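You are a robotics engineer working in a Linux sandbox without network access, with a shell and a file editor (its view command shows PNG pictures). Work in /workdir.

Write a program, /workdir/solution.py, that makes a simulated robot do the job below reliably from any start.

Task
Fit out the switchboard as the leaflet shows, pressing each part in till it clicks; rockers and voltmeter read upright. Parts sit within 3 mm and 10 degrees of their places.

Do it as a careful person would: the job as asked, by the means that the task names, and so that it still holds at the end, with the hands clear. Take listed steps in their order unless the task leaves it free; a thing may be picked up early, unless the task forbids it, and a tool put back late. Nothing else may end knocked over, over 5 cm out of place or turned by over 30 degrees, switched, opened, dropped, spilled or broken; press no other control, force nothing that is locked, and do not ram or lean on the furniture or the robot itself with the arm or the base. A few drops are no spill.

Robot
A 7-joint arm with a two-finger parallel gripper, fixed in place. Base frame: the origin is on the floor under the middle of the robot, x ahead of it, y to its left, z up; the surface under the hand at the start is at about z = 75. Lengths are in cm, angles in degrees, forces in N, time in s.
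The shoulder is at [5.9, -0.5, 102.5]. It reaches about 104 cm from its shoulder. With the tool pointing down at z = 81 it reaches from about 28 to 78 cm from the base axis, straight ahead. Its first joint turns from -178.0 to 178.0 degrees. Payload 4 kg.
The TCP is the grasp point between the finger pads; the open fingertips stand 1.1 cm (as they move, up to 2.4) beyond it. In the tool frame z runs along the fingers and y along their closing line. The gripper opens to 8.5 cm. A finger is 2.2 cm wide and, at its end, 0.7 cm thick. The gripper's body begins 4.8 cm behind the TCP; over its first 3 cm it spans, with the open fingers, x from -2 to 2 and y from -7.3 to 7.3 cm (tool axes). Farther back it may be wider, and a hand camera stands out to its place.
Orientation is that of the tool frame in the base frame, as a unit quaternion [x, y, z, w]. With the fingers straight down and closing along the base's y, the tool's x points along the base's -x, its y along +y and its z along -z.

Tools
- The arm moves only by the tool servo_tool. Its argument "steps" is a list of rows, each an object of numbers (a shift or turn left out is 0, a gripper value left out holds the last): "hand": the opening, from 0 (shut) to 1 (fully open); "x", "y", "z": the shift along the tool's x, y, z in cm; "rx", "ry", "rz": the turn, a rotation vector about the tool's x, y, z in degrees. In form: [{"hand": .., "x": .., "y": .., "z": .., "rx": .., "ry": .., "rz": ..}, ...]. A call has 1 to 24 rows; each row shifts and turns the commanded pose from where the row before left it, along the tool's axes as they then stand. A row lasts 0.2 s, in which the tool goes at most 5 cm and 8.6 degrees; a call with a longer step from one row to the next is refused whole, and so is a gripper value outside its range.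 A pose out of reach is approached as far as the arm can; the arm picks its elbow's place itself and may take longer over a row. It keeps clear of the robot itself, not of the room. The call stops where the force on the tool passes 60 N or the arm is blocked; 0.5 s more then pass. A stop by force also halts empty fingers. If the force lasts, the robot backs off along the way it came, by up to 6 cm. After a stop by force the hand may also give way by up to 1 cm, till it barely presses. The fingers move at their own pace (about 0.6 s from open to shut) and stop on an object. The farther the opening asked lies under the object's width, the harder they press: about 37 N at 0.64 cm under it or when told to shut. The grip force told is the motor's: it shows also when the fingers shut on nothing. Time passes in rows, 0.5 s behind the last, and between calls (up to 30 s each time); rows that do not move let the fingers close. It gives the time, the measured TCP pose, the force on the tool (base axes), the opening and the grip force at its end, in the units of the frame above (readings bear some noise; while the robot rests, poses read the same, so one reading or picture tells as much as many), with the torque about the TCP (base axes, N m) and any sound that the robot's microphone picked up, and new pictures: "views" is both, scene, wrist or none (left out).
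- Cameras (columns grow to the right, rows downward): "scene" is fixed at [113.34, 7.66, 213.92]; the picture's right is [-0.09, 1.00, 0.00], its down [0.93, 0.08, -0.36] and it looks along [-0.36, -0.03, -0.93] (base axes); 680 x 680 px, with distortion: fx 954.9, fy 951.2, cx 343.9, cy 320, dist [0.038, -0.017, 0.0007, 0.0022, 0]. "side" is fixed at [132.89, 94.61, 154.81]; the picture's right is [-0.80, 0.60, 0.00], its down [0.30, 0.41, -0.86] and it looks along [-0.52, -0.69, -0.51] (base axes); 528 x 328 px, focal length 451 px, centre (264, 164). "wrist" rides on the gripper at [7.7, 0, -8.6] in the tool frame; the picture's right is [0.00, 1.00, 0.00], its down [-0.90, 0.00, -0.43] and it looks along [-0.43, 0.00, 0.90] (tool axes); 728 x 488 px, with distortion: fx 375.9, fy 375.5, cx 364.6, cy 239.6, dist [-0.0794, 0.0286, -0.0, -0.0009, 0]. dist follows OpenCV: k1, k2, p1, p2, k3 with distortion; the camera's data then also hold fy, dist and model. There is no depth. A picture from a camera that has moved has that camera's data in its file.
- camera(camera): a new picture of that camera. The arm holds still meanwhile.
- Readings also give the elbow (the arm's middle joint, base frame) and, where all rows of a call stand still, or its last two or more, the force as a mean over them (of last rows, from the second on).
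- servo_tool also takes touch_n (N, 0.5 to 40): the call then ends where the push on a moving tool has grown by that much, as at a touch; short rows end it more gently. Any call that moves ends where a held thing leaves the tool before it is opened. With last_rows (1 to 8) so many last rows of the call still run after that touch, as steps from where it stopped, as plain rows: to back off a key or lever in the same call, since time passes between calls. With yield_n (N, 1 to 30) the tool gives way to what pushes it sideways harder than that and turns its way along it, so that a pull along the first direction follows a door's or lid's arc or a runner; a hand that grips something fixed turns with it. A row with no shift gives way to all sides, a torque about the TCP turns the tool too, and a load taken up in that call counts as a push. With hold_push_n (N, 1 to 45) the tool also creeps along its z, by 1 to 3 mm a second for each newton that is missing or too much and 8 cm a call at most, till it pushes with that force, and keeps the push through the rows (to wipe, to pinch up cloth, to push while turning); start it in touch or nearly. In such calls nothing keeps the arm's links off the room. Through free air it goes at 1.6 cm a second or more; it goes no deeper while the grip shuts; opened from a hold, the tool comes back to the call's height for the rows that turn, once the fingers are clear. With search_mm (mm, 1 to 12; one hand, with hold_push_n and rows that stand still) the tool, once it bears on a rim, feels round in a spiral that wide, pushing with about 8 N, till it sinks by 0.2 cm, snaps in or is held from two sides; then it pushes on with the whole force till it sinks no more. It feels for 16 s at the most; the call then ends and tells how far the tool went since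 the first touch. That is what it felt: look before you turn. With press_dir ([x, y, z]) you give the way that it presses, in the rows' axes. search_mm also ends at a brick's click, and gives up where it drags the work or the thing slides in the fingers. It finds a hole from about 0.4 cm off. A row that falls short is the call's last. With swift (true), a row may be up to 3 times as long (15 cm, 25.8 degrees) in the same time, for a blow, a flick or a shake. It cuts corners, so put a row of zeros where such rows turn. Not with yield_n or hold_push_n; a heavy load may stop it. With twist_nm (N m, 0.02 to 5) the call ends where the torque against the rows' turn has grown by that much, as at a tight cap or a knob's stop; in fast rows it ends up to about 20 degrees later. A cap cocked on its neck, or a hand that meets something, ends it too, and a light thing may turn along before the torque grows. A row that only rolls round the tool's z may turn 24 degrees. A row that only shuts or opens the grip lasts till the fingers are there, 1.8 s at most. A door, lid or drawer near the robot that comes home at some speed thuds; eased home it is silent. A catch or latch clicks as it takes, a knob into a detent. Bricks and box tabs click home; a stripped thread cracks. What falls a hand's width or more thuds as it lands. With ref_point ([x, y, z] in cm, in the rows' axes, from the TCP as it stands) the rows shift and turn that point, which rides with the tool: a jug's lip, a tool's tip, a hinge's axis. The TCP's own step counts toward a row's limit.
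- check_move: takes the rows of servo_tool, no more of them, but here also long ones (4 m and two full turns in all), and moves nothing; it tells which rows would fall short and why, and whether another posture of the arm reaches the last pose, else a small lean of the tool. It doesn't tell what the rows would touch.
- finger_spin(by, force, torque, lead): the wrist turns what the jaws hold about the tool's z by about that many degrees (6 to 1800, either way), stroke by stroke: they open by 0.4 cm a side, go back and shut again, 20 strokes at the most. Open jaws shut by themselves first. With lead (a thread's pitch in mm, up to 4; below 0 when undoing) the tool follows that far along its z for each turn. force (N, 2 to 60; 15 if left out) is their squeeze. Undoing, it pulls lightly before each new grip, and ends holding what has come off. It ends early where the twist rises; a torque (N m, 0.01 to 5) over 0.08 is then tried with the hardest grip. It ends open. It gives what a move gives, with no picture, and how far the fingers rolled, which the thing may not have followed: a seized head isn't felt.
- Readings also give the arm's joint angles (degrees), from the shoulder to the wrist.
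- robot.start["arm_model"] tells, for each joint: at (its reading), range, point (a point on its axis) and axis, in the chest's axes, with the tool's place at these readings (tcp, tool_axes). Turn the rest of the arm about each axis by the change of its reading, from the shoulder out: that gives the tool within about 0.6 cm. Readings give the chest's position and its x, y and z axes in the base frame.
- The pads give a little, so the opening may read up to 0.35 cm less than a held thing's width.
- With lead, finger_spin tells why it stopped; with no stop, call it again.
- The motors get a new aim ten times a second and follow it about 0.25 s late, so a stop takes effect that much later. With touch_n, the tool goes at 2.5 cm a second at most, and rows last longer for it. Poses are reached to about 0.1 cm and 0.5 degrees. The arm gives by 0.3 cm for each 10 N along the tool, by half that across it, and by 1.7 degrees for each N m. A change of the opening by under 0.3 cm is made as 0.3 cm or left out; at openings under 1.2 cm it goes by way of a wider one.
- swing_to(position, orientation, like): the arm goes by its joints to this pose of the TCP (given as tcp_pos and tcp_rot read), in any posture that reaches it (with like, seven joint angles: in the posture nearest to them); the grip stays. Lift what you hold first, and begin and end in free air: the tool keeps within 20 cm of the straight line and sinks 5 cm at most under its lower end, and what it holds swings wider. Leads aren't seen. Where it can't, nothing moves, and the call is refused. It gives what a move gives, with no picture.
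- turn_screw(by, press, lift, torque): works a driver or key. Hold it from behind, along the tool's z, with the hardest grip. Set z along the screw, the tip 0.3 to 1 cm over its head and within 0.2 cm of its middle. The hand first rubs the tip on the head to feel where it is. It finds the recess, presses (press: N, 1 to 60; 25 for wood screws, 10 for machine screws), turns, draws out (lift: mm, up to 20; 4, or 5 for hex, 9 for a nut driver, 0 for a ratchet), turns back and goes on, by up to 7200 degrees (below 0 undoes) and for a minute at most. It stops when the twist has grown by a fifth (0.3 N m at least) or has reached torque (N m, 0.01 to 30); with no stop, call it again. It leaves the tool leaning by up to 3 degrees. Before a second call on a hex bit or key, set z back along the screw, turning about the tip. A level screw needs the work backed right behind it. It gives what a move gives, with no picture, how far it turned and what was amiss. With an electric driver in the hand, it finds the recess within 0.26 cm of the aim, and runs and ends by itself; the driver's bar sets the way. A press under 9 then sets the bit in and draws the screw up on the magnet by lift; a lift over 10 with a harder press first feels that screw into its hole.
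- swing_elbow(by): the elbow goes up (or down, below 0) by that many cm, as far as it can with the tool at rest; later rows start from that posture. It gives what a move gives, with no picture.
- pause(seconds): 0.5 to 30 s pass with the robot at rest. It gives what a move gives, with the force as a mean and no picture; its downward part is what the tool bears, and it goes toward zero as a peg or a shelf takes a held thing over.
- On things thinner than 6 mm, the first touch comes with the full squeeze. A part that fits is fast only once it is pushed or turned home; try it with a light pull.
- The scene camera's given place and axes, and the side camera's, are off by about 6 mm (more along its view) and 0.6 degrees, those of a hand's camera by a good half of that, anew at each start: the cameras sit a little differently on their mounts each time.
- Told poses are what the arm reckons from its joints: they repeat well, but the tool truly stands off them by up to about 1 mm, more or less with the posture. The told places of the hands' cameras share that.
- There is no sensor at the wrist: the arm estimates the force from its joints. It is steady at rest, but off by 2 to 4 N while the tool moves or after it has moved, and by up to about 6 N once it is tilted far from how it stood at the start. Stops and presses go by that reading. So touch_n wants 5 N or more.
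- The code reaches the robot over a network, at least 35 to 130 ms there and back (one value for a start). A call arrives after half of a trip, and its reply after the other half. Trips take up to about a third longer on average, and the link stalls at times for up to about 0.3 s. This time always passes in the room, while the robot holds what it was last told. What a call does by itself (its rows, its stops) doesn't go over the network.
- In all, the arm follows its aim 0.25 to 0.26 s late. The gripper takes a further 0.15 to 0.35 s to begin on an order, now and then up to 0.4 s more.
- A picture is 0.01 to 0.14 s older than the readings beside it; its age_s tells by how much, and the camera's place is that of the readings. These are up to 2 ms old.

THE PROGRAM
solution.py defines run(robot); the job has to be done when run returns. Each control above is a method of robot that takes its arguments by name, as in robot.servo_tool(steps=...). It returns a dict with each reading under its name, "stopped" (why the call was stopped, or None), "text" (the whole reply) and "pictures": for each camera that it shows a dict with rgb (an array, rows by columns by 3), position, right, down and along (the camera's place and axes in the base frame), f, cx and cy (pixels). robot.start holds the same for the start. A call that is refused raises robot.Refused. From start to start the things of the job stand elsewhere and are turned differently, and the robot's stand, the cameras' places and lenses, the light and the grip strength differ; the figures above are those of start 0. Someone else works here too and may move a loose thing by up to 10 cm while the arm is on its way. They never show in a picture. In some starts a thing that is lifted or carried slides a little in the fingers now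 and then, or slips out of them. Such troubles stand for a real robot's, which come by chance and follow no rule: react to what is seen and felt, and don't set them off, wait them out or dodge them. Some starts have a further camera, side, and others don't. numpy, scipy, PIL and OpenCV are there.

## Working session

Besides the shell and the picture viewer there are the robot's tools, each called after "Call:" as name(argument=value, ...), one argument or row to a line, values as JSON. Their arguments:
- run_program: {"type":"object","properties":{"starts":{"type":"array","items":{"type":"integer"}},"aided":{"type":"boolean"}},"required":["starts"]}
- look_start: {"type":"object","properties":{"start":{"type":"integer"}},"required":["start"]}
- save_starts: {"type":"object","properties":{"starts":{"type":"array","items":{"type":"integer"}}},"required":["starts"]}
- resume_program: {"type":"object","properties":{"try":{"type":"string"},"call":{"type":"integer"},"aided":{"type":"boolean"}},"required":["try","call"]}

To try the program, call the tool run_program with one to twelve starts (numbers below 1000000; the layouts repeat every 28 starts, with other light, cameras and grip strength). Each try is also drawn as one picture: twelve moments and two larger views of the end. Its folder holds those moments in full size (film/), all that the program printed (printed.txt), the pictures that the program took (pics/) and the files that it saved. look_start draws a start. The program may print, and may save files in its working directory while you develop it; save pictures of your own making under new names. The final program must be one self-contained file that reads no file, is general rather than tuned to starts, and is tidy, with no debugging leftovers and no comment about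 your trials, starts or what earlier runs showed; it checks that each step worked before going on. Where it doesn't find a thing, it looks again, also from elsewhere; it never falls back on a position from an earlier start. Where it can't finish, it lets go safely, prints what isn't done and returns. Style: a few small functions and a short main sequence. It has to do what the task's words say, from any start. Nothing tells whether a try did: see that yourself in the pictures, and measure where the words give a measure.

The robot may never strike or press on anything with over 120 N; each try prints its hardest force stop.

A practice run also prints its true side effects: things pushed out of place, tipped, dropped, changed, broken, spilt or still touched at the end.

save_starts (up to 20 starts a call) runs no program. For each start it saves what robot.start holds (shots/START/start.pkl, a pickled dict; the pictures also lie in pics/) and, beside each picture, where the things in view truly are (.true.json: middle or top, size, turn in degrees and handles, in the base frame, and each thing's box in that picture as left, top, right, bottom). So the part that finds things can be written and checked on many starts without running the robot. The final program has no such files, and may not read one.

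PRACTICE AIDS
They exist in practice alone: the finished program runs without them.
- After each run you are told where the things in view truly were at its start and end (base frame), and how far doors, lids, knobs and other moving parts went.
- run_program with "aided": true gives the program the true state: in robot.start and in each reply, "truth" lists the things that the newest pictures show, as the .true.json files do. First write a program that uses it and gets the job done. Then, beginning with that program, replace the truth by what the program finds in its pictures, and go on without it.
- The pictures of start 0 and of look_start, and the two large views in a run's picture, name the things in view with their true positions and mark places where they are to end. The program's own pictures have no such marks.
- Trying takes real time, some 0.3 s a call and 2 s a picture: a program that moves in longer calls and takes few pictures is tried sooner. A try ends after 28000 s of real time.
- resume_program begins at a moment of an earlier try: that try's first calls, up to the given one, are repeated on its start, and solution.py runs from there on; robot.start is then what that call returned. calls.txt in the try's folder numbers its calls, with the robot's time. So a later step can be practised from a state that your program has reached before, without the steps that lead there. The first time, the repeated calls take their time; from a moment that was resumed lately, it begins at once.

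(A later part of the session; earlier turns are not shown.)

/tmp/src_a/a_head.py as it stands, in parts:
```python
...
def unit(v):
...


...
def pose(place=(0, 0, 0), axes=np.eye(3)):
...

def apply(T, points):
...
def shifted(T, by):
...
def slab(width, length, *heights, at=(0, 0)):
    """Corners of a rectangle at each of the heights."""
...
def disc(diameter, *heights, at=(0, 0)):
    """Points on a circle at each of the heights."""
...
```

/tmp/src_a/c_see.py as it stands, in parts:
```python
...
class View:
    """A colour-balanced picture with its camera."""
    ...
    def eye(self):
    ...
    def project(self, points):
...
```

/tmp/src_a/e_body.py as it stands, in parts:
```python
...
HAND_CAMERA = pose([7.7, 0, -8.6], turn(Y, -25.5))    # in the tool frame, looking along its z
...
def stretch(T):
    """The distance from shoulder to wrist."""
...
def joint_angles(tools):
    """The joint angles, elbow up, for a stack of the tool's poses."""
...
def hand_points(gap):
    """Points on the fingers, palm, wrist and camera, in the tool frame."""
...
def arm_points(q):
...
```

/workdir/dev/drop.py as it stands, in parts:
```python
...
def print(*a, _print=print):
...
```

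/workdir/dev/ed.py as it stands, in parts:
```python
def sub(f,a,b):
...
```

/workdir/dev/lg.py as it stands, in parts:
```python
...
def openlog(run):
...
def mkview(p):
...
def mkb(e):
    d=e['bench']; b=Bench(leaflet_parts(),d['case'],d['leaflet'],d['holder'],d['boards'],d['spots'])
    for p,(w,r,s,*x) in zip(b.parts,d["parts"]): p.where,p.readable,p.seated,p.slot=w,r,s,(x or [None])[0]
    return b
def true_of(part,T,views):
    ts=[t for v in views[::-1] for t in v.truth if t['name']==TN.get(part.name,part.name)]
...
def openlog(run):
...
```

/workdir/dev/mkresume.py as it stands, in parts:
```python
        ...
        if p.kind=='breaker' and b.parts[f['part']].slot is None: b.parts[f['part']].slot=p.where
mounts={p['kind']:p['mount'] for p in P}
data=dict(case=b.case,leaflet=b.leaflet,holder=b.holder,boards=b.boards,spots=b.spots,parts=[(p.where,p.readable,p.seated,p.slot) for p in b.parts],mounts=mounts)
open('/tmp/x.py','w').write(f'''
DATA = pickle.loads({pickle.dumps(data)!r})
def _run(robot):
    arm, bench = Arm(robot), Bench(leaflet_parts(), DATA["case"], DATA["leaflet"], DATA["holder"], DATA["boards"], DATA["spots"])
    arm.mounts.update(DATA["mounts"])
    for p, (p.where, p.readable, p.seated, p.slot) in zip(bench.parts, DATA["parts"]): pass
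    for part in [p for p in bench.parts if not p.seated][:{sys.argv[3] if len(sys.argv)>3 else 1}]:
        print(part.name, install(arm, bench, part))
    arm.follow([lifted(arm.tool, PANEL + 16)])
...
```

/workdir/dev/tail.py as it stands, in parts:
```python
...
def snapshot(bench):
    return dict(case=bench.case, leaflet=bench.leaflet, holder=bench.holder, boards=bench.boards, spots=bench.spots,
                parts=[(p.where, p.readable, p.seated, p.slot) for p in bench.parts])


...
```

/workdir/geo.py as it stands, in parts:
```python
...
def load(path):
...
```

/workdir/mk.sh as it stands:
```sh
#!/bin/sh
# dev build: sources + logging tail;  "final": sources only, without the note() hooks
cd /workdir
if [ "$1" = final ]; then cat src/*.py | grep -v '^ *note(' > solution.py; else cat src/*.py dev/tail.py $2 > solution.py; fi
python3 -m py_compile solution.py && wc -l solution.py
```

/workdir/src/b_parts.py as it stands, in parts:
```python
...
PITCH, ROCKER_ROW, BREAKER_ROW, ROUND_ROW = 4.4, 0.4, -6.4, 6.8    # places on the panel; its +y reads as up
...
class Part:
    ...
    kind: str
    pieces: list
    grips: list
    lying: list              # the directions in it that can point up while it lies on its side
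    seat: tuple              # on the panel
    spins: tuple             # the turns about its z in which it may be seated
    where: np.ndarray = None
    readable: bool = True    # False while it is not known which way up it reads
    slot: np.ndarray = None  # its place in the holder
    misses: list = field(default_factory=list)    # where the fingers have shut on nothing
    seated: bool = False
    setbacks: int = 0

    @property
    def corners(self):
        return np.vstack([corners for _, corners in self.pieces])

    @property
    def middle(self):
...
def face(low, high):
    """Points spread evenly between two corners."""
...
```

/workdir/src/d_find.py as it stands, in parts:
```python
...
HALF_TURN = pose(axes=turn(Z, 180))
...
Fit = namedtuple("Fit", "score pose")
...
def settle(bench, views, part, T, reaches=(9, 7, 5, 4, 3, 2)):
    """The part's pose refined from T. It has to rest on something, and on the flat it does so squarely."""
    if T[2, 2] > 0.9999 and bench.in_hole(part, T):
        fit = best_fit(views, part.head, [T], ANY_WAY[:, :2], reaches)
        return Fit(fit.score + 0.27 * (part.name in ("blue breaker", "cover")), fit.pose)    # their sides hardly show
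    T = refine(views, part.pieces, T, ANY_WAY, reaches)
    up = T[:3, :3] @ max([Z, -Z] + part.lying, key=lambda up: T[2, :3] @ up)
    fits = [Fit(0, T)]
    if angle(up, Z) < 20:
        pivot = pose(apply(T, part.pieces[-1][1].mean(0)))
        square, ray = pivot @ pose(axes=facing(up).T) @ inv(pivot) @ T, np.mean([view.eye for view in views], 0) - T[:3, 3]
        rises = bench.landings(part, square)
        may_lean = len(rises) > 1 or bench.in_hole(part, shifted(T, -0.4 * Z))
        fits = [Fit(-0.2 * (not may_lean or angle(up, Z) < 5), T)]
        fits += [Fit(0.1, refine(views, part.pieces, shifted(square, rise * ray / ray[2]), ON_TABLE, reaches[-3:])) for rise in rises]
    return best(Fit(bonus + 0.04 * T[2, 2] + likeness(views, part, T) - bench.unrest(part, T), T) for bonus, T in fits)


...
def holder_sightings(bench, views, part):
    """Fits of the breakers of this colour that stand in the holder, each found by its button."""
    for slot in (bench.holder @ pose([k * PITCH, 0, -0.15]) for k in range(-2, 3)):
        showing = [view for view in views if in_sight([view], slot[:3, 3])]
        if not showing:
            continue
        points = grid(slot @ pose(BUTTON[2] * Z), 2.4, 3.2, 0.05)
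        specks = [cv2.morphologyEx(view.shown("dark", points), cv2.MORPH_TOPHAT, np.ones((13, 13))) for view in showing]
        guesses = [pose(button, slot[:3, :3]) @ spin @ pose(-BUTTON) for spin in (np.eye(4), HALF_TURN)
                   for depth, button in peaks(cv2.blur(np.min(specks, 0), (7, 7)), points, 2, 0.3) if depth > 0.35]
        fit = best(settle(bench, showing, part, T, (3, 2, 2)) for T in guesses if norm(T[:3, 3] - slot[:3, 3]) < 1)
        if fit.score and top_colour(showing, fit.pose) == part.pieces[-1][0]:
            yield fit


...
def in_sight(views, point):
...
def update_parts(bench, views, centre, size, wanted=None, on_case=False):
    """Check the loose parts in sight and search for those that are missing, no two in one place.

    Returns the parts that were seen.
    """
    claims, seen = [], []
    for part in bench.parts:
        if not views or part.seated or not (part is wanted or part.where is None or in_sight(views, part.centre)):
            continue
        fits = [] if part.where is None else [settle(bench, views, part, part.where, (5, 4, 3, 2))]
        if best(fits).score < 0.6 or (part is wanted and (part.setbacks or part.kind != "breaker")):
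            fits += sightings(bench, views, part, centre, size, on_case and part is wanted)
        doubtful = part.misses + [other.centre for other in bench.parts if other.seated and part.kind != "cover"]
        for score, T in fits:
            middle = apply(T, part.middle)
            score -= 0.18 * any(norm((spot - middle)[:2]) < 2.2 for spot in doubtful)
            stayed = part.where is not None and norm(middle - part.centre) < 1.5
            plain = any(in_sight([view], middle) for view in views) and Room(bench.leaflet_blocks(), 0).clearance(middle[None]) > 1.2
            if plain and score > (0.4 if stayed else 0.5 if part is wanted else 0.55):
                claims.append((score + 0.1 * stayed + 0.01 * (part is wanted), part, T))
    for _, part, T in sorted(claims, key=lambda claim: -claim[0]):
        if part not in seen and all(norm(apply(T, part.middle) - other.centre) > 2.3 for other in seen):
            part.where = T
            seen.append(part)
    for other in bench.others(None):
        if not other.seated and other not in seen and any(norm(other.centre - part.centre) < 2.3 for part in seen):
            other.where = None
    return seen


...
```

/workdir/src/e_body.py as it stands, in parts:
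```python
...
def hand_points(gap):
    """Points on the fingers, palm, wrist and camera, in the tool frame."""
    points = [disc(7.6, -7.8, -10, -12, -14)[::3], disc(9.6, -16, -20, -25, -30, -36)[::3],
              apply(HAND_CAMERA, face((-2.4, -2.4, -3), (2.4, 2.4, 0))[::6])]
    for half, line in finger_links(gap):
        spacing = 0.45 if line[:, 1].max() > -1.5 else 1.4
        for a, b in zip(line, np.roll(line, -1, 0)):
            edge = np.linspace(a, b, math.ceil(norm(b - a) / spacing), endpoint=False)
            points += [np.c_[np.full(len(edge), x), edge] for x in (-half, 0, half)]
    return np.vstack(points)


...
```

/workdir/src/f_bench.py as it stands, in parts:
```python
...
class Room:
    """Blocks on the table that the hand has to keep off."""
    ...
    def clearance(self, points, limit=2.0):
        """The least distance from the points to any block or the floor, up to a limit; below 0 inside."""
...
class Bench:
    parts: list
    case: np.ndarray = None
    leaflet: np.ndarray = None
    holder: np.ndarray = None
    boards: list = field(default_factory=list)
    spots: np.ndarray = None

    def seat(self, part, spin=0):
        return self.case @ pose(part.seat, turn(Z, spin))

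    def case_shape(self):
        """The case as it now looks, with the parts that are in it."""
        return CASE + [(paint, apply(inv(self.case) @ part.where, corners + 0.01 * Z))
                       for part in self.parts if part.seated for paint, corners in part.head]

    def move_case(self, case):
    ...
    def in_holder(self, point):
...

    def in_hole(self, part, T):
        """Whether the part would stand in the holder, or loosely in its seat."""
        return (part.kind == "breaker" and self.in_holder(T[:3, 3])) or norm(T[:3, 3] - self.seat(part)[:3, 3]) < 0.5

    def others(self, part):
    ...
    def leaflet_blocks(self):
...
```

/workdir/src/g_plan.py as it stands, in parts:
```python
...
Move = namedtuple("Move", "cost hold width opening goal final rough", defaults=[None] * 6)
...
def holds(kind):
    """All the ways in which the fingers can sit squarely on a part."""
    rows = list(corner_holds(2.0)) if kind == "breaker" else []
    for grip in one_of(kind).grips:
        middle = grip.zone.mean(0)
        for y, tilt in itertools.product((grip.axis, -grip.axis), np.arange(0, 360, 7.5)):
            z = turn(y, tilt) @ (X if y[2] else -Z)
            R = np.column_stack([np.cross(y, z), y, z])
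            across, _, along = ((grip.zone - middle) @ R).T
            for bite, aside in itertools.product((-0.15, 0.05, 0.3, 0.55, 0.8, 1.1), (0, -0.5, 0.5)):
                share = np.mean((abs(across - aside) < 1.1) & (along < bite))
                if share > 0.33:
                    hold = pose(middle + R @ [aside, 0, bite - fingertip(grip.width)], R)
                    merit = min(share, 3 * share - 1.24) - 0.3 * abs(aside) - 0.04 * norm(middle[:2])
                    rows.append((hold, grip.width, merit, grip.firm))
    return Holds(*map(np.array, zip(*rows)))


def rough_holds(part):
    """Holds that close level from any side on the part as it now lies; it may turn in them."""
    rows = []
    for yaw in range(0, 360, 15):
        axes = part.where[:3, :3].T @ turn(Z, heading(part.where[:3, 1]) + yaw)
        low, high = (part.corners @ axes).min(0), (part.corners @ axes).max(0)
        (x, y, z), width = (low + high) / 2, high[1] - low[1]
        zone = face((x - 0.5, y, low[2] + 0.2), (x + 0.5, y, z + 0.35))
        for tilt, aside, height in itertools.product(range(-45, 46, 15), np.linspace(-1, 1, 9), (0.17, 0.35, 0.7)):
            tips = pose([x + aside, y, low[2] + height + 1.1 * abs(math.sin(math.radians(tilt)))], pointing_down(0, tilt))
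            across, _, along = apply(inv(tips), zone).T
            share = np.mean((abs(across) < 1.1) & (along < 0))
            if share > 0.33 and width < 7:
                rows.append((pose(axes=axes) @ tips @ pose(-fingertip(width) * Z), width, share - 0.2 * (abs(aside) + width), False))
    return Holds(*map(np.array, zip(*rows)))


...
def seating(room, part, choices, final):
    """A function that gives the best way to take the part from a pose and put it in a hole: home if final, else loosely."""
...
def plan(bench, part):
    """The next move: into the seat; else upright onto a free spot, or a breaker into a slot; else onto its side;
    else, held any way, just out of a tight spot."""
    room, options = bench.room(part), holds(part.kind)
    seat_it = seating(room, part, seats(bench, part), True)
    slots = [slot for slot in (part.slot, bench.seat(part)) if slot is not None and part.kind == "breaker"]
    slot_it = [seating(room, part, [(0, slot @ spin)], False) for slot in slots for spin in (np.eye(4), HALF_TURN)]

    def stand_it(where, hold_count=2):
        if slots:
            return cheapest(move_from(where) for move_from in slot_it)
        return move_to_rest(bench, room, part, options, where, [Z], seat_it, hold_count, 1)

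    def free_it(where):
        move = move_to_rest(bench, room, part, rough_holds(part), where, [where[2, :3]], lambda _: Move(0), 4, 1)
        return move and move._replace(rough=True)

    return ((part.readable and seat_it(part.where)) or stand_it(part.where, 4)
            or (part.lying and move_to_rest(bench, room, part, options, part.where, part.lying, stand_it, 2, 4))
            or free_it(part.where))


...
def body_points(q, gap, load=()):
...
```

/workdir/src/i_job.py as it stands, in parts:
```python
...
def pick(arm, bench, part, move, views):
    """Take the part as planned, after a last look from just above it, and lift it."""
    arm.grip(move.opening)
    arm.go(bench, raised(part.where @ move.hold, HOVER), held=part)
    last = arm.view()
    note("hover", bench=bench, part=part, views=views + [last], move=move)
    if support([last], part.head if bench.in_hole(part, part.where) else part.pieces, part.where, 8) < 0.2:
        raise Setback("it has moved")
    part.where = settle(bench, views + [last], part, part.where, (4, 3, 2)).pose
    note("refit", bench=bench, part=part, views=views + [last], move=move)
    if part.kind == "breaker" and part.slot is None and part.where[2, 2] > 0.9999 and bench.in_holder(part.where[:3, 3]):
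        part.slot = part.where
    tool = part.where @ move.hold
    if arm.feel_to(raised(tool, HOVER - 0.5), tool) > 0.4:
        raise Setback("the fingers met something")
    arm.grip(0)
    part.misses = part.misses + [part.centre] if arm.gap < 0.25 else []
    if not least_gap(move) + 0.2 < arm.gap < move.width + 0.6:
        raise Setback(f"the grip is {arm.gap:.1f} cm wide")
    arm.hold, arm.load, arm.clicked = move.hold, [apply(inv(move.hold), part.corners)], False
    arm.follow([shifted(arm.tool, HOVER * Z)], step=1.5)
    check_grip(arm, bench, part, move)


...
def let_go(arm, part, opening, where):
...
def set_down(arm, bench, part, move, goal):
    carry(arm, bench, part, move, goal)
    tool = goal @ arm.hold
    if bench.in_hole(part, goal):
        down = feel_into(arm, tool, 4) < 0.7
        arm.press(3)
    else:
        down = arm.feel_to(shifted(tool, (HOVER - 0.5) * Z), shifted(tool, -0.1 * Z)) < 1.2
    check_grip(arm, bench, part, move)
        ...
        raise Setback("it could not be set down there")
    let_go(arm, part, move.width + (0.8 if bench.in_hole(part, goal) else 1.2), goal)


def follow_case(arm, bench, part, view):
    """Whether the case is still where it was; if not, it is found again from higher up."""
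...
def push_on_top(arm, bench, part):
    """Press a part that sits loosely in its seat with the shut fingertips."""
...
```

```bash
cd /workdir; cat > /tmp/a.py <<'E'
exec(open('/workdir/dev/lg.py').read())
L,P=openlog('023_start86'); e=L[261]; b=mkb(e); part=b.parts[e['part']]
v=mkview(P[e['views'][0]]); m=Move(*e['move'])
print(m.goal[:3,3], part.slot[:3,3])
for p in b.parts: print(p.name, p.seated, None if p.where is None else p.centre)
for t in v.truth: print(t['name'],t['centre'],t['tilt'])
tool=m.goal@m.hold; print(tool)
im=cv2.imdecode(P[e['views'][0]]['rgb'],1)[...,::-1]
cv2.imwrite('/tmp/m.png',im)
E
python3 /tmp/a.py; ls runs/023_start86 runs/023_start86/film
```

```text
[ 60.28 -35.87  77.35] [ 60.28 -35.87  77.35]
voltmeter True [ 42.3  -51.83  78.72]
outlet True [ 49.34 -44.73  78.72]
cap True [ 49.34 -44.73  80.28]
green rocker False None
white rocker True [ 47.26 -55.91  78.86]
blue rocker True [ 50.36 -52.79  78.86]
red rocker True [ 53.46 -49.67  78.86]
yellow rocker True [ 56.56 -46.55  78.86]
orange breaker True [ 48.98 -63.83  79.21]
orange breaker False [ 71.47 -10.51  75.35]
red breaker True [ 55.18 -57.58  79.21]
red breaker False [ 31.44 -62.44  76.25]
blue breaker False [ 66.44 -29.58  77.56]
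cover False [ 60.95 -17.34  77.31]
switchboard case [50.7, -53.1, 77.3] 0
round voltmeter [42.4, -51.8, 78.8] 0
black power outlet [49.4, -44.7, 78.8] 0
red outlet cap [49.4, -44.7, 80.4] 0
green rocker [17.8, -55.2, 76.2] 82
white rocker [47.4, -55.9, 78.9] 0
blue rocker [50.5, -52.8, 78.9] 0
red rocker [53.6, -49.7, 78.9] 0
yellow rocker [56.7, -46.5, 78.9] 0
orange breaker [71.5, -10.5, 75.3] 90
orange breaker [49.1, -63.8, 79.2] 0
red breaker [60.3, -35.9, 80.6] 1
red breaker [55.3, -57.6, 79.2] 0
blue breaker [66.5, -29.6, 77.5] 0
clear breaker cover [60.9, -17.3, 77.3] 0
breaker board [66.5, -29.6, 76.2] 0
[[  0.35   0.72   0.6   58.56]
 [  0.36  -0.7    0.62 -37.65]
 [  0.87   0.    -0.5   79.42]
 [  0.     0.     0.     1.  ]]
runs/023_start86:
calls.txt
film
film.png
log.pkl
pics
printed.txt
solution.py
trace.txt

runs/023_start86/film:
00_0s.png
01_58s.png
02_105s.png
03_185s.png
04_267s.png
05_386s.png
06_562s.png
07_692s.png
08_858s.png
09_1092s.png
10_1346s.png
11_1582s.png
```

```bash
cd /workdir; cat > /tmp/a.py <<'E'
exec(open('/workdir/dev/lg.py').read())
L,P=openlog('023_start86'); e=L[261]; b=mkb(e); part=b.parts[e['part']]; m=Move(*e['move'])
tool=m.goal@m.hold
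room=b.room(part)
for dz in (0,0.5,1,2.2):
    T=shifted(tool,dz*Z); q=joint_angles(T[None])[0]
    print(dz, q.round(0), stretch(T), 'hand',room.clearance(apply(T,hand_points(2.0)),9), 'arm', room.clearance(arm_points(q),19), Room(b.leaflet_blocks(),0).clearance(body_points(q,2.0),20))
print(b.leaflet, b.case)
E
python3 /tmp/a.py
```

```text
0 [-59.  75.   0.  50. -57.  84. 128.] 66.66181937004097 hand -0.25 arm 2.6679425091206426 2.6679425091206426
0.5 [-59.  75.   0.  51. -57.  84. 128.] 66.60662684197851 hand 0.25 arm 2.9372714824827355 2.9372714824827355
1 [-59.  74.   0.  51. -57.  84. 127.] 66.555144931171 hand 0.75 arm 3.2046964322632037 3.2046964322632037
2.2 [-59.  73.   0.  51. -57.  85. 127.] 66.44677797238498 hand 1.8535283206322744 arm 3.8461147133688844 3.8461147133688844
[[  0.71  -0.7    0.    32.41]
 [  0.7    0.71   0.   -38.7 ]
 [  0.     0.     1.    75.2 ]
 [  0.     0.     0.     1.  ]] [[  0.7   -0.71   0.    50.64]
 [  0.71   0.7    0.   -53.07]
 [  0.     0.     1.    79.  ]
 [  0.     0.     0.     1.  ]]
```

View /workdir/runs/023_start86/film/10_1346s.png

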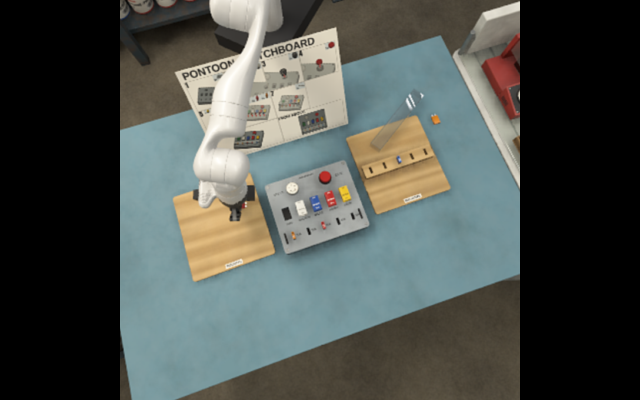

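View /tmp/m.png

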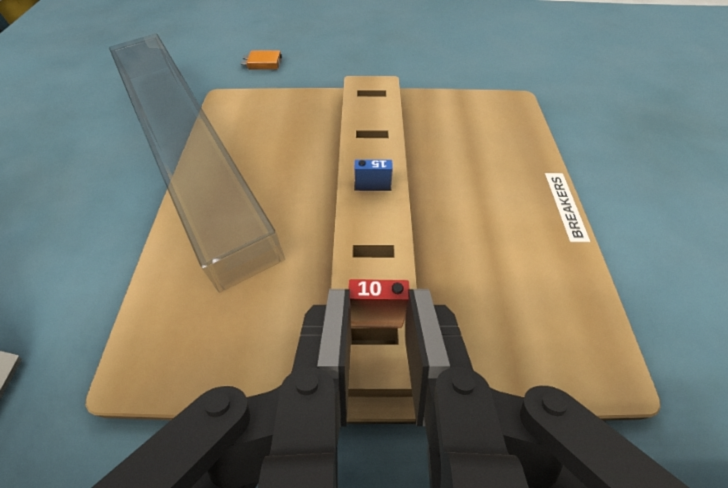

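```bash
cd /workdir; ls shots | head -50 | tr '\n' ' '; cat > /tmp/a.py <<'E'
exec(open('/workdir/dev/lg.py').read())
import glob
ims=[]
for d in sorted(glob.glob('shots/*/start.pkl')):
    s=pickle.load(open(d,'rb'))
    if 'side' not in s['pictures']: continue
    p=s['pictures']['side']; v=View(p); tool=pose(s['tcp_pos'],Rotation.from_quat(s['tcp_rot']).as_matrix())
    c=v.project(apply(tool,[0,0,-12]))
    if not (50<c[0]<p['rgb'].shape[1]-50 and 45<c[1]<p['rgb'].shape[0]-45): continue
    side=abs(unit(v.eye-tool[:3,3])@tool[:3,1])
    k=5; x0,y0=int(c[0]-45),int(c[1]-45)
    im=cv2.resize(np.asarray(p['rgb'])[y0:y0+90,x0:x0+90,::-1],None,fx=k,fy=k,interpolation=cv2.INTER_CUBIC)
    for u in (v.project(apply(tool,hand_points(8.5)))-[x0,y0]+0.5)*k: cv2.circle(im,tuple(u.astype(int).tolist()),1,(255,0,255),-1)
    ims.append((side,d,im))
ims.sort(key=lambda x:-x[0]); print([(round(a,2),b) for a,b,_ in ims])
ims=[i for _,_,i in ims[:6]]
while len(ims)%3: ims.append(0*ims[0])
cv2.imwrite('/tmp/m.png',np.vstack([np.hstack(ims[i:i+3]) for i in range(0,len(ims),3)]))
E
python3 /tmp/a.py
```

```text
0 1 10 11 12 13 14 15 16 17 18 19 2 20 21 22 23 24 25 26 27 28 29 3 30 31 32 33 34 35 36 37 38 39 4 40 41 42 43 44 45 46 47 48 49 5 50 51 52 53 [(np.float64(0.9), 'shots/5/start.pkl'), (np.float64(0.87), 'shots/54/start.pkl'), (np.float64(0.87), 'shots/41/start.pkl'), (np.float64(0.78), 'shots/50/start.pkl'), (np.float64(0.78), 'shots/21/start.pkl'), (np.float64(0.73), 'shots/901/start.pkl'), (np.float64(0.71), 'shots/77/start.pkl'), (np.float64(0.69), 'shots/28/start.pkl'), (np.float64(0.66), 'shots/7/start.pkl'), (np.float64(0.65), 'shots/9/start.pkl'), (np.float64(0.63), 'shots/19/start.pkl'), (np.float64(0.62), 'shots/0/start.pkl'), (np.float64(0.6), 'shots/43/start.pkl'),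 (np.float64(0.58), 'shots/915/start.pkl'), (np.float64(0.58), 'shots/4/start.pkl'), (np.float64(0.55), 'shots/48/start.pkl'), (np.float64(0.55), 'shots/935/start.pkl'), (np.float64(0.52), 'shots/916/start.pkl'), (np.float64(0.48), 'shots/15/start.pkl'), (np.float64(0.48), 'shots/27/start.pkl'), (np.float64(0.48), 'shots/34/start.pkl'), (np.float64(0.47), 'shots/934/start.pkl'), (np.float64(0.46), 'shots/938/start.pkl'), (np.float64(0.46), 'shots/912/start.pkl'), (np.float64(0.43), 'shots/911/start.pkl'), (np.float64(0.42), 'shots/933/start.pkl'), (np.float64(0.41), 'shots/83/start.pkl'), (np.float64(0.41), 'shots/931/start.pkl'), (np.float64(0.37), 'shots/908/start.pkl'), (np.float64(0.33), 'shots/25/start.pkl'), (np.float64(0.32), 'shots/932/start.pkl'), (np.float64(0.28), 'shots/30/start.pkl'), (np.float64(0.26), 'shots/40/start.pkl'), (np.float64(0.26), 'shots/53/start.pkl'), (np.float64(0.25), 'shots/20/start.pkl'), (np.float64(0.13), 'shots/937/start.pkl'), (np.float64(0.09), 'shots/61/start.pkl'), (np.float64(0.04), 'shots/10/start.pkl'), (np.float64(0.04), 'shots/922/start.pkl'), (np.float64(0.01), 'shots/17/start.pkl')]
```

View /tmp/m.png

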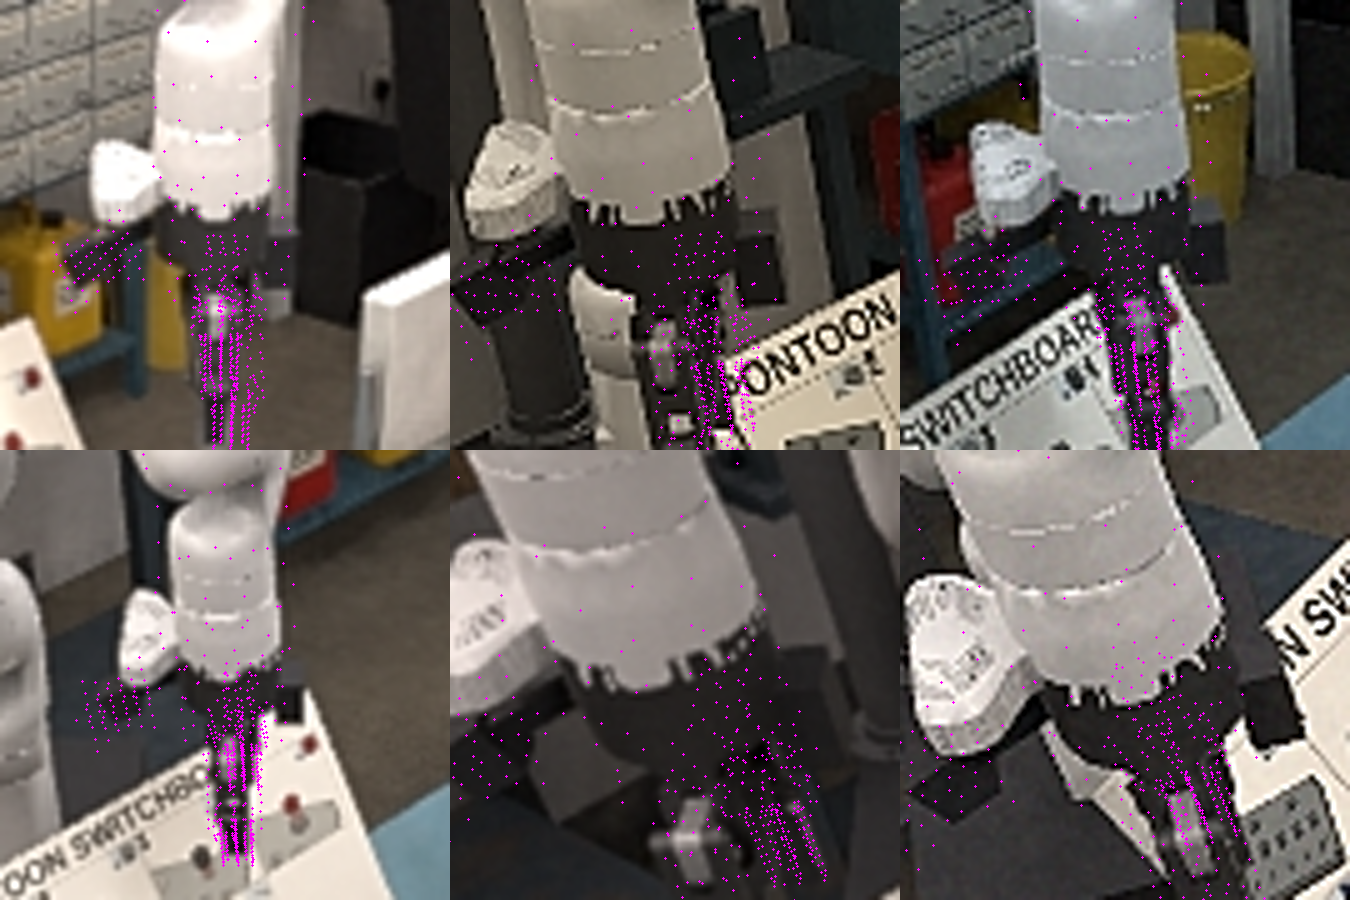

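```bash
cd /workdir; cat > /tmp/a.py <<'E'
exec(open('/workdir/dev/lg.py').read())
ims=[]
boxes=[(slab(2.6,3,-8.2,-11.6,at=(-5.3,0)),(0,255,0)),(slab(4,9,-13,-19,at=(6.6,0)),(255,255,0)),(disc(9.2,-14.5),(255,0,255)),(disc(7.6,-9),(255,0,255))]
for n,off in ((5,(0,0)),(54,(-4.5,-1)),(41,(0,0)),(50,(0,0)),(21,(-7,0)),(901,(0,0))):
    s=pickle.load(open(f'shots/{n}/start.pkl','rb'))
    p=s['pictures']['side']; v=View(p); tool=pose(s['tcp_pos'],Rotation.from_quat(s['tcp_rot']).as_matrix())
    c=v.project(apply(tool,[0,0,-12])); k=5; x0,y0=int(c[0]-50),int(c[1]-45)
    im=cv2.resize((255*(np.asarray(p['rgb'])[y0:y0+90,x0:x0+100,::-1]/255.)**0.6).astype(np.uint8),None,fx=k,fy=k,interpolation=cv2.INTER_CUBIC)
    for box,col in boxes:
        u=(v.project(apply(tool,box))+off-[x0,y0]+0.5)*k
        cv2.polylines(im,[cv2.convexHull(u.astype(np.int32))],True,col,1)
    ims.append(im)
cv2.imwrite('/tmp/m.png',np.vstack([np.hstack(ims[i:i+3]) for i in range(0,len(ims),3)]))
E
python3 /tmp/a.py
```

```text
(no output)
```

View /tmp/m.png

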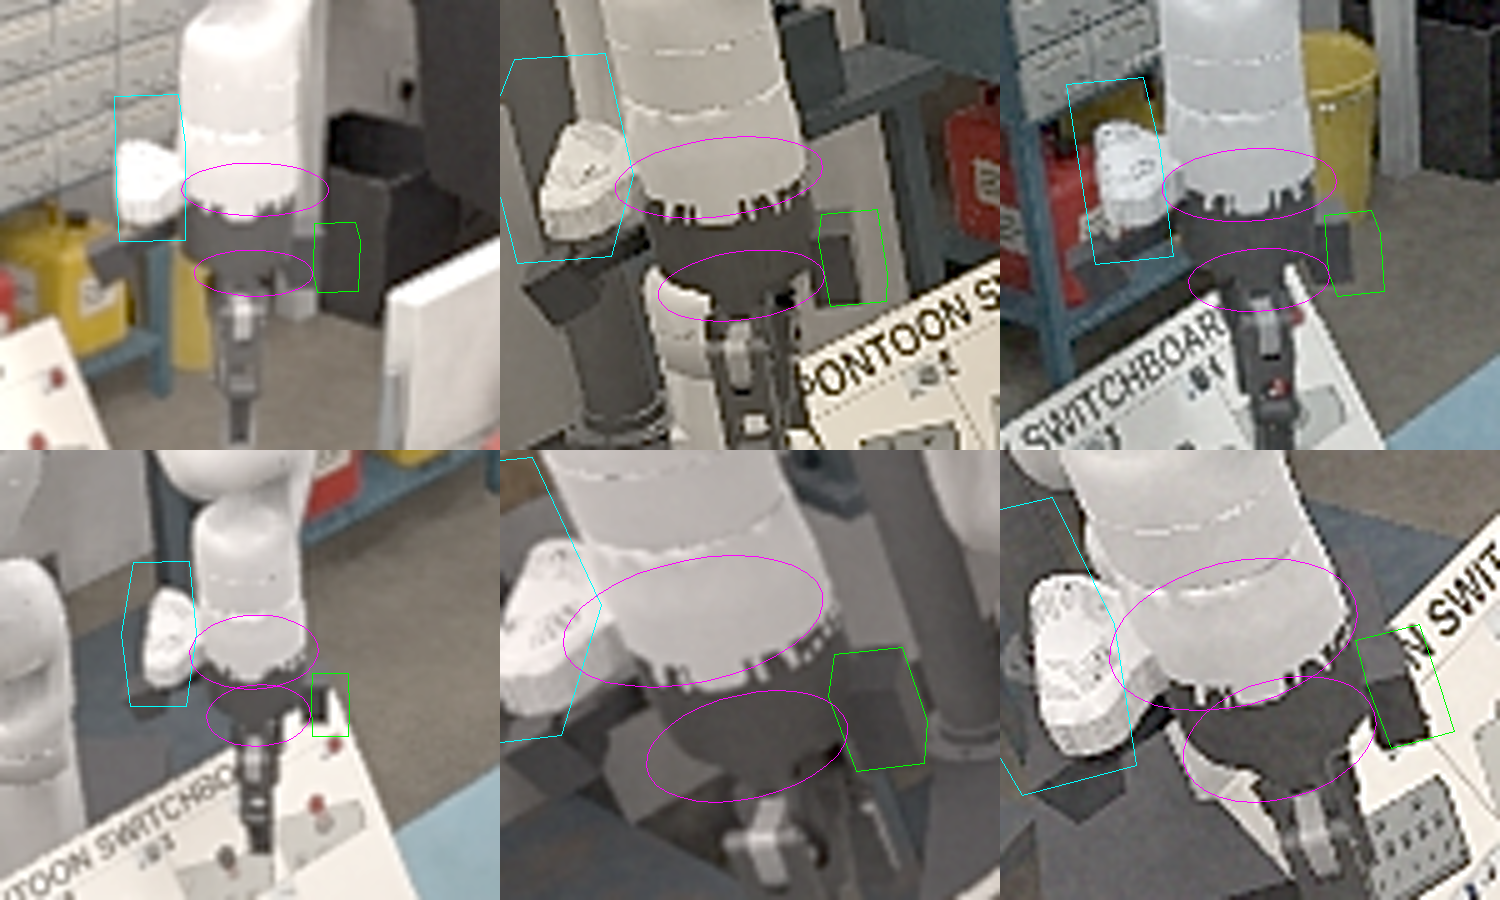

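```bash
cd /workdir; cp -r src /tmp/src_b; cat dev/ed.py; cat > /tmp/e.py <<'E'
exec(open('/workdir/dev/ed.py').read())
sub('e_','''    """Points on the fingers, palm, wrist and camera, in the tool frame."""
    points = [disc(7.6, -7.8, -10, -12, -14)[::3], disc(9.6, -16, -20, -25, -30, -36)[::3],
              apply(HAND_CAMERA, face((-2.4, -2.4, -3), (2.4, 2.4, 0))[::6])]
''','''    """Points on the fingers, palm, wrist, camera and the housings beside the palm, in the tool frame."""
    points = [disc(7.6, -7.8, -10, -12, -14)[::3], disc(9.6, -16, -20, -25, -30, -36)[::3],
              apply(HAND_CAMERA, face((-2.4, -2.4, -3), (2.4, 2.4, 0))[::6]),
              face((-6, -1.5, -11.6), (-6, 1.5, -8.2))[::3], face((8.2, -4.5, -17), (8.2, 4.5, -13))[::6]]
''')
E
python3 /tmp/e.py; ./mk.sh; cat > /tmp/a.py <<'E'
exec(open('/workdir/dev/lg.py').read())
L,P=openlog('023_start86'); e=L[261]; b=mkb(e); part=b.parts[e['part']]; m=Move(*e['move'])
tool=m.goal@m.hold
room=b.room(part)
for T in [shifted(tool,dz*Z) for dz in (1,1.6,2.1,2.2,3)]+[pose([59.53,-36.96,81.06],tool[:3,:3])]:
    print(T[:3,3], 'hand',room.clearance(apply(T,hand_points(2.0)),9), room.clearance(apply(T,face((-6, -1.5, -11.6), (-6, 1.5, -8.2))),9))
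E
python3 /tmp/a.py
```

```text
def sub(f,a,b):
    f='/workdir/src/'+[x for x in __import__('os').listdir('/workdir/src') if x.startswith(f)][0]
    s=open(f).read(); assert s.count(a)==1,(f,a,s.count(a)); open(f,'w').write(s.replace(a,b))


def cut(f,a,b,new):
    f='/workdir/src/'+[x for x in __import__('os').listdir('/workdir/src') if x.startswith(f)][0]
    s=open(f).read(); i=s.index(a); j=s.index(b,i) if b else len(s); open(f,'w').write(s[:i]+new+s[j:])
1732 solution.py
[ 58.56 -37.65  80.42] hand -0.5932415467695961 -0.5932415467695961
[ 58.56 -37.65  81.02] hand -0.44657488010293833 -0.44657488010293833
[ 58.56 -37.65  81.52] hand -0.5019019681757793 -0.5067584532303846
[ 58.56 -37.65  81.62] hand -0.4132415467696069 -0.4132415467696069
[ 58.56 -37.65  82.42] hand 0.10342511989705883 0.10342511989705883
[ 59.53 -36.96  81.06] hand -0.4061524227066349 -0.4061524227066349
```

```bash
cd /workdir; cat > /tmp/e.py <<'E'
exec(open('/workdir/dev/ed.py').read())
sub('e_','face((-6, -1.5, -11.6), (-6, 1.5, -8.2))','face((-5.8, -1.5, -11.6), (-5.8, 1.5, -8.4))')
sub('b_','''    slot: np.ndarray = None  # its place in the holder
''','')
sub('f_','''    spots: np.ndarray = None
''','''    spots: np.ndarray = None
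    slots: list = field(default_factory=list)    # where breakers have been taken out of the holder
''')
sub('f_','''    def in_hole(self, part, T):
        """Whether the part would stand in the holder, or loosely in its seat."""
        return (part.kind == "breaker" and self.in_holder(T[:3, 3])) or norm(T[:3, 3] - self.seat(part)[:3, 3]) < 0.5
''','''    def in_seat(self, part, T):
        return norm(T[:3, 3] - self.seat(part)[:3, 3]) < 0.5

    def in_hole(self, part, T):
        """Whether the part would stand in the holder, or loosely in its seat."""
        return (part.kind == "breaker" and self.in_holder(T[:3, 3])) or self.in_seat(part, T)

    def free_slots(self, part):
        """Where a breaker can be stood up loosely: in its own seat, or in a slot that was lately emptied."""
        empty = [slot for slot in self.slots if all(norm(other.centre - slot[:3, 3]) > 2.5 for other in self.others(part))]
        return [self.seat(part), *empty[-2:]] * (part.kind == "breaker")
''')
sub('g_','''    slots = [slot for slot in (part.slot, bench.seat(part)) if slot is not None and part.kind == "breaker"]
    slot_it = [seating(room, part, [(0, slot @ spin)], False) for slot in slots for spin in (np.eye(4), HALF_TURN)]
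''','''    slot_it = [seating(room, part, [(0.4 * bench.in_holder(slot[:3, 3]), slot @ spin)], False)
               for slot in bench.free_slots(part) for spin in (np.eye(4), HALF_TURN)]
''')
sub('g_','        if slots:\n','        if slot_it:\n')
sub('g_','(-0.15, 0.05, 0.3, 0.55, 0.8, 1.1)','(-0.15, 0.05, 0.21, 0.35, 0.55, 0.8, 1.1)')
sub('g_','(0.17, 0.35, 0.7)','(0.15, 0.7)')
sub('i_','''    if part.kind == "breaker" and part.slot is None and part.where[2, 2] > 0.9999 and bench.in_holder(part.where[:3, 3]):
        part.slot = part.where
''','''    if part.kind == "breaker" and part.where[2, 2] > 0.9999 and bench.in_holder(part.where[:3, 3]):
        bench.slots.append(part.where)
''')
sub('i_','''    let_go(arm, part, move.width + (0.8 if bench.in_hole(part, goal) else 1.2), goal)
''','''    let_go(arm, part, move.width + (0.8 if bench.in_hole(part, goal) else 1.2), goal)
    if part.kind == "breaker" and bench.in_seat(part, goal) and not part.seated:
        push_on_top(arm, bench, part)
''')
sub('d_','''        return Fit(fit.score + 0.27 * (part.name in ("blue breaker", "cover")), fit.pose)    # their sides hardly show
''','''        faint = part.name in ("blue breaker", "cover") or (part.name == "orange breaker" and bench.in_seat(part, T))
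        return Fit(fit.score + 0.27 * faint, fit.pose)
''')
sub('d_','''    """Fits of the breakers of this colour that stand in the holder, each found by its button."""
    for slot in (bench.holder @ pose([k * PITCH, 0, -0.15]) for k in range(-2, 3)):
''','''    """Fits of the breakers of this colour that stand in the holder or loosely in this one's seat, found by their buttons."""
    for slot in [bench.holder @ pose([k * PITCH, 0, -0.15]) for k in range(-2, 3)] + [shifted(bench.seat(part), 0.2 * Z)]:
''')
sub('d_','''            plain = any(in_sight([view], middle) for view in views) and Room(bench.leaflet_blocks(), 0).clearance(middle[None]) > 1.2
            if plain and score > (0.4 if stayed else 0.5 if part is wanted else 0.55):
''','''            needed = 0.4 if stayed else 0.5 if part is wanted else 0.55
            if Room(bench.leaflet_blocks(), 0).clearance(middle[None]) < 1.2:    # it may be a picture of the part
                needed = 0.75
            if score > needed and any(in_sight([view], middle) for view in views):
''')
E
python3 /tmp/e.py
python3 - <<'E'
import re
f='/workdir/dev/tail.py'; s=open(f).read()
s=s.replace("spots=bench.spots,\n","spots=bench.spots, slots=list(bench.slots),\n").replace("p.seated, p.slot)","p.seated)"); open(f,'w').write(s)
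f='/workdir/dev/lg.py'; s=open(f).read()
s=s.replace("p.where,p.readable,p.seated,p.slot=w,r,s,(x or [None])[0]","p.where,p.readable,p.seated=w,r,s; b.slots+=[y for y in x if y is not None]").replace("    return b\n","    b.slots=list(d.get('slots',b.slots))\n    return b\n"); open(f,'w').write(s)
f='/workdir/dev/mkresume.py'; s=open(f).read()
s=re.sub(r"for f in L\[:k\]:.*?mounts=\{","mounts={",s,flags=re.S).replace(",p.slot)",")").replace(", p.slot)",")").replace("spots=b.spots,","spots=b.spots,slots=b.slots,").replace('DATA["spots"])','DATA["spots"], DATA["slots"])'); open(f,'w').write(s)
E
./mk.sh; python3 dev/t16.py /tmp/m.png 023_start94:96 023_start95:128 023_start88:92 023_start90:126 023_start90:132 023_start86:21; awk '$1>740 && $1<1000 && $2!~/^#/' runs/023_start91/trace.txt | cut -c1-200
```

```text
1745 solution.py
023_start94:96 orange breaker ([64.8, -16.5, 79.4], 0) on_case True
   new 0.70 sup 0.40 tilt 0 [-0.07 -0.09  0.01] [0. 0. 1.]
   old 0.62 sup 0.32 tilt 0 [-0.07 -0.05 -0.19] [0. 0. 1.]
   new 0.62 sup 0.32 tilt 0 [-0.07 -0.03 -0.19] [0. 0. 1.]
   new 0.50 sup 0.40 tilt 90 [-5.81 13.02 -0.05] [ 1. -0. -0.]
023_start95:128 orange breaker ([68.7, -11.1, 79.4], 0) on_case True
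   new 0.66 sup 0.32 tilt 0 [-0.12  0.09  0.01] [0. 0. 1.]
   new 0.60 sup 0.46 tilt 0 [-5.64 12.23  1.26] [-0. -0.  1.]
   old 0.55 sup 0.24 tilt 0 [-0.14  0.06 -0.19] [0. 0. 1.]
   new 0.51 sup 0.22 tilt 0 [-0.15  0.06 -0.19] [0. 0. 1.]
023_start88:92 orange breaker ([67.4, -6.9, 79.4], 0) on_case True
   new 0.71 sup 0.38 tilt 0 [ 0.04 -0.02  0.01] [0. 0. 1.]
   old 0.61 sup 0.31 tilt 0 [ 0.06 -0.05 -0.19] [0. 0. 1.]
   new 0.60 sup 0.31 tilt 0 [ 0.05 -0.05 -0.19] [0. 0. 1.]
   new 0.48 sup 0.34 tilt 0 [-5.58 11.93  1.26] [-0. -0.  1.]
023_start90:126 orange breaker ([67.8, -0.7, 79.4], 0) on_case True
   new 0.70 sup 0.36 tilt 0 [-0.06 -0.01  0.01] [0. 0. 1.]
   old 0.62 sup 0.29 tilt 0 [-0.05 -0.   -0.19] [0. 0. 1.]
   new 0.61 sup 0.29 tilt 0 [-0.05 -0.   -0.19] [0. 0. 1.]
   new 0.54 sup 0.23 tilt 0 [ 0.01  0.03 -0.19] [0. 0. 1.]
023_start90:132 orange breaker ([68.0, -0.7, 79.6], 19) on_case True
   new 0.53 sup 0.39 tilt 0 [ 0.39  0.23 -0.39] [-0. -0.  1.]
   new 0.53 sup 0.39 tilt 0 [ 0.39  0.23 -0.39] [-0.  0.  1.]
   new 0.39 sup 0.29 tilt 90 [-0.23  0.34  0.4 ] [-0.  1. -0.]
   new 0.39 sup 0.09 tilt 0 [-0.28  0.19 -0.39] [0. 0. 1.]
023_start86:21 green rocker ([17.8, -55.2, 76.2], 82) on_case False
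   new 0.84 sup 0.73 tilt 82 [-0.09  0.01  0.07] [ 0.99 -0.    0.14]
   new 0.84 sup 0.73 tilt 82 [-0.09  0.01  0.07] [ 0.99 -0.    0.14]
   new 0.83 sup 0.73 tilt 82 [-0.1   0.01  0.07] [0.99 0.   0.14]
   new 0.83 sup 0.73 tilt 82 [-0.09  0.01  0.07] [0.99 0.   0.14]
 743.7 INJECTED orange breaker
 745.1 SETBACK orange breaker <run_path>.Setback: it slipped out
 752.6 update 108 orange breaker size 22 cpu 1.6 seen [0.13 0.09 0.06] tilt 0/0 yaw 90/90
 759.9 update 109 orange breaker size 22 cpu 1.6 seen [ 0.09 -0.    0.06] tilt 0/0 yaw 90/90
 759.9 PLAN 110 orange breaker seat Y w2.0+1.5 tilt 0>0 readable True tip [-0.    0.    0.85] pick [58.19 14.6  80.63] place [ 69.21 -16.73  82.28] cpu 0.2
 765.6 hover 111 sup 0.82 [ 0.09 -0.    0.06] tilt 0/0 yaw 90/90
 765.6 refit 112 [0.08 0.01 0.06] tilt 0/0 yaw 90/90
 772.6 carried 113 sup 0.29 case 0.81 [0.13 0.06 0.03] tilt 0/2 yaw 88/88
 793.0 update 114 orange breaker size 44 cpu 0.2 NOT SEEN ?
 793.0 update 115 orange breaker size 44 cpu 0.8 seen [-0.21  0.61  1.19] tilt 26/90 yaw -98/172
 798.2 update 116 orange breaker size 22 cpu 0.5 NOT SEEN [-0.21  0.61  1.19] tilt 26/90 yaw -98/172
 802.6 update 117 orange breaker size 44 cpu 0.2 NOT SEEN ?
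 802.6 update 118 orange breaker size 44 cpu 1.2 seen [-9.64 14.08 -0.99] tilt 17/90 yaw -90/172
 807.8 update 119 orange breaker size 22 cpu 0.1 NOT SEEN [-9.64 14.08 -0.99] tilt 17/90 yaw -90/172
 812.0 update 120 orange breaker size 44 cpu 0.1 NOT SEEN ?
 812.0 update 121 orange breaker size 44 cpu 0.7 seen [-9.39 22.7  -0.76] tilt 24/90 yaw 90/172
 817.2 update 122 orange breaker size 22 cpu 0.6 seen [-9.68 14.43 -0.14] tilt 0/90 yaw 87/172
 821.1 update 123 orange breaker size 22 cpu 0.8 NOT SEEN [-9.68 14.43 -0.14] tilt 0/90 yaw 87/172
 826.2 update 124 orange breaker size 44 cpu 0.2 NOT SEEN ?
 826.2 update 125 orange breaker size 44 cpu 0.8 seen [-7.23  9.92 -1.86] tilt 39/90 yaw 179/172
 831.5 update 126 orange breaker size 22 cpu 0.1 NOT SEEN [-7.23  9.92 -1.86] tilt 39/90 yaw 179/172
 836.5 update 127 orange breaker size 44 cpu 0.1 NOT SEEN ?
 836.5 update 128 orange breaker size 44 cpu 0.1 NOT SEEN ?
 841.7 update 129 orange breaker size 44 cpu 0.2 NOT SEEN ?
 841.7 update 130 orange breaker size 44 cpu 0.8 seen [-9.51 14.14 -0.99] tilt 17/90 yaw -91/172
 846.6 update 131 orange breaker size 22 cpu 0.1 seen [-9.54 14.04 -1.05] tilt 19/90 yaw -90/172
 846.6 PLAN 132 orange breaker seat Y w2.0+1.5 tilt 19>0 readable True tip [-0.   0.   0.6] pick [58.42 13.44 80.92] place [ 69.36 -12.33  82.03] cpu 0.2
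 854.2 hover 133 sup 0.30 [-9.54 14.04 -1.05] tilt 19/90 yaw -90/172
 854.2 refit 134 [-9.6  14.03 -0.93] tilt 20/90 yaw -89/172
 857.8 SETBACK orange breaker <run_path>.Setback: the grip is 0.0 cm wide
 871.6 update 135 orange breaker size 22 cpu 1.1 seen [-9.46 22.78 -0.96] tilt 25/90 yaw 92/172
 876.1 update 136 orange breaker size 22 cpu 1.5 seen [-10.36  22.99  -0.21] tilt 29/90 yaw -90/172
 876.1 PLAN 137 orange breaker seat Y w2.0+1.5 tilt 29>8 readable True tip [0.04 0.   0.85] pick [55.95 23.46 81.76] place [ 69.35 -12.61  82.27] cpu 0.1
 881.7 hover 138 sup 0.08 [-10.36  22.99  -0.21] tilt 29/90 yaw -90/172
 881.7 SETBACK orange breaker <run_path>.Setback: it has moved
 893.8 update 139 orange breaker size 22 cpu 1.2 seen [-9.86 22.94 -1.04] tilt 20/90 yaw 91/172
 893.8 PLAN 140 orange breaker seat Y w2.0+1.5 tilt 18>8 readable True tip [0.04 0.   0.85] pick [57.01 23.05 81.17] place [ 69.35 -12.61  82.27] cpu 0.1
 901.3 hover 141 sup 0.28 [-9.86 22.94 -1.04] tilt 20/90 yaw -89/172
 901.3 refit 142 [-9.86 22.93 -1.06] tilt 20/90 yaw -89/172
 904.6 SETBACK orange breaker <run_path>.Setback: the grip is 0.0 cm wide
 915.1 update 143 orange breaker size 22 cpu 0.7 NOT SEEN [-9.86 22.93 -1.06] tilt 20/90 yaw -89/172
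 919.7 update 144 orange breaker size 44 cpu 1.4 NOT SEEN ?
 919.7 update 145 orange breaker size 44 cpu 2.5 seen [0.14 0.06 0.05] tilt 90/90 yaw -76/172
 928.1 update 146 orange breaker size 22 cpu 1.1 seen [0.15 0.02 0.05] tilt 90/90 yaw 30/172
 928.1 PLAN 147 orange breaker mat Y w2.0+0.8 tilt 37>53 readable False tip [0.48 0.   0.78] pick [67.38 -1.63 81.78] place [69.44 -9.91 81.24] cpu 1.0
 937.4 hover 148 sup 0.61 [0.15 0.02 0.05] tilt 90/90 yaw 30/172
 937.4 refit 149 [0.12 0.02 0.05] tilt 90/90 yaw 13/172
 944.9 INJECTED orange breaker
 946.1 SETBACK orange breaker <run_path>.Setback: it slipped out
 957.1 update 150 orange breaker size 22 cpu 1.6 seen [ 0.19 -0.02  0.05] tilt 90/90 yaw -159/-111
 961.7 update 151 orange breaker size 22 cpu 1.3 seen [ 0.17 -0.    0.05] tilt 90/90 yaw -101/-111
 961.7 SETBACK orange breaker <run_path>.Setback: there is no way to take it
 978.6 update 153 orange breaker size 22 cpu 0.9 seen [0.15 0.02 0.05] tilt 90/90 yaw 98/-111
 978.6 SETBACK orange breaker <run_path>.Setback: there is no way to take it
 991.5 update 155 orange breaker size 22 cpu 0.9 seen [0.2  0.01 0.05] tilt 90/90 yaw 31/-111
 991.5 SETBACK orange breaker <run_path>.Setback: there is no way to take it
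 997.0 FAILED orange breaker
```

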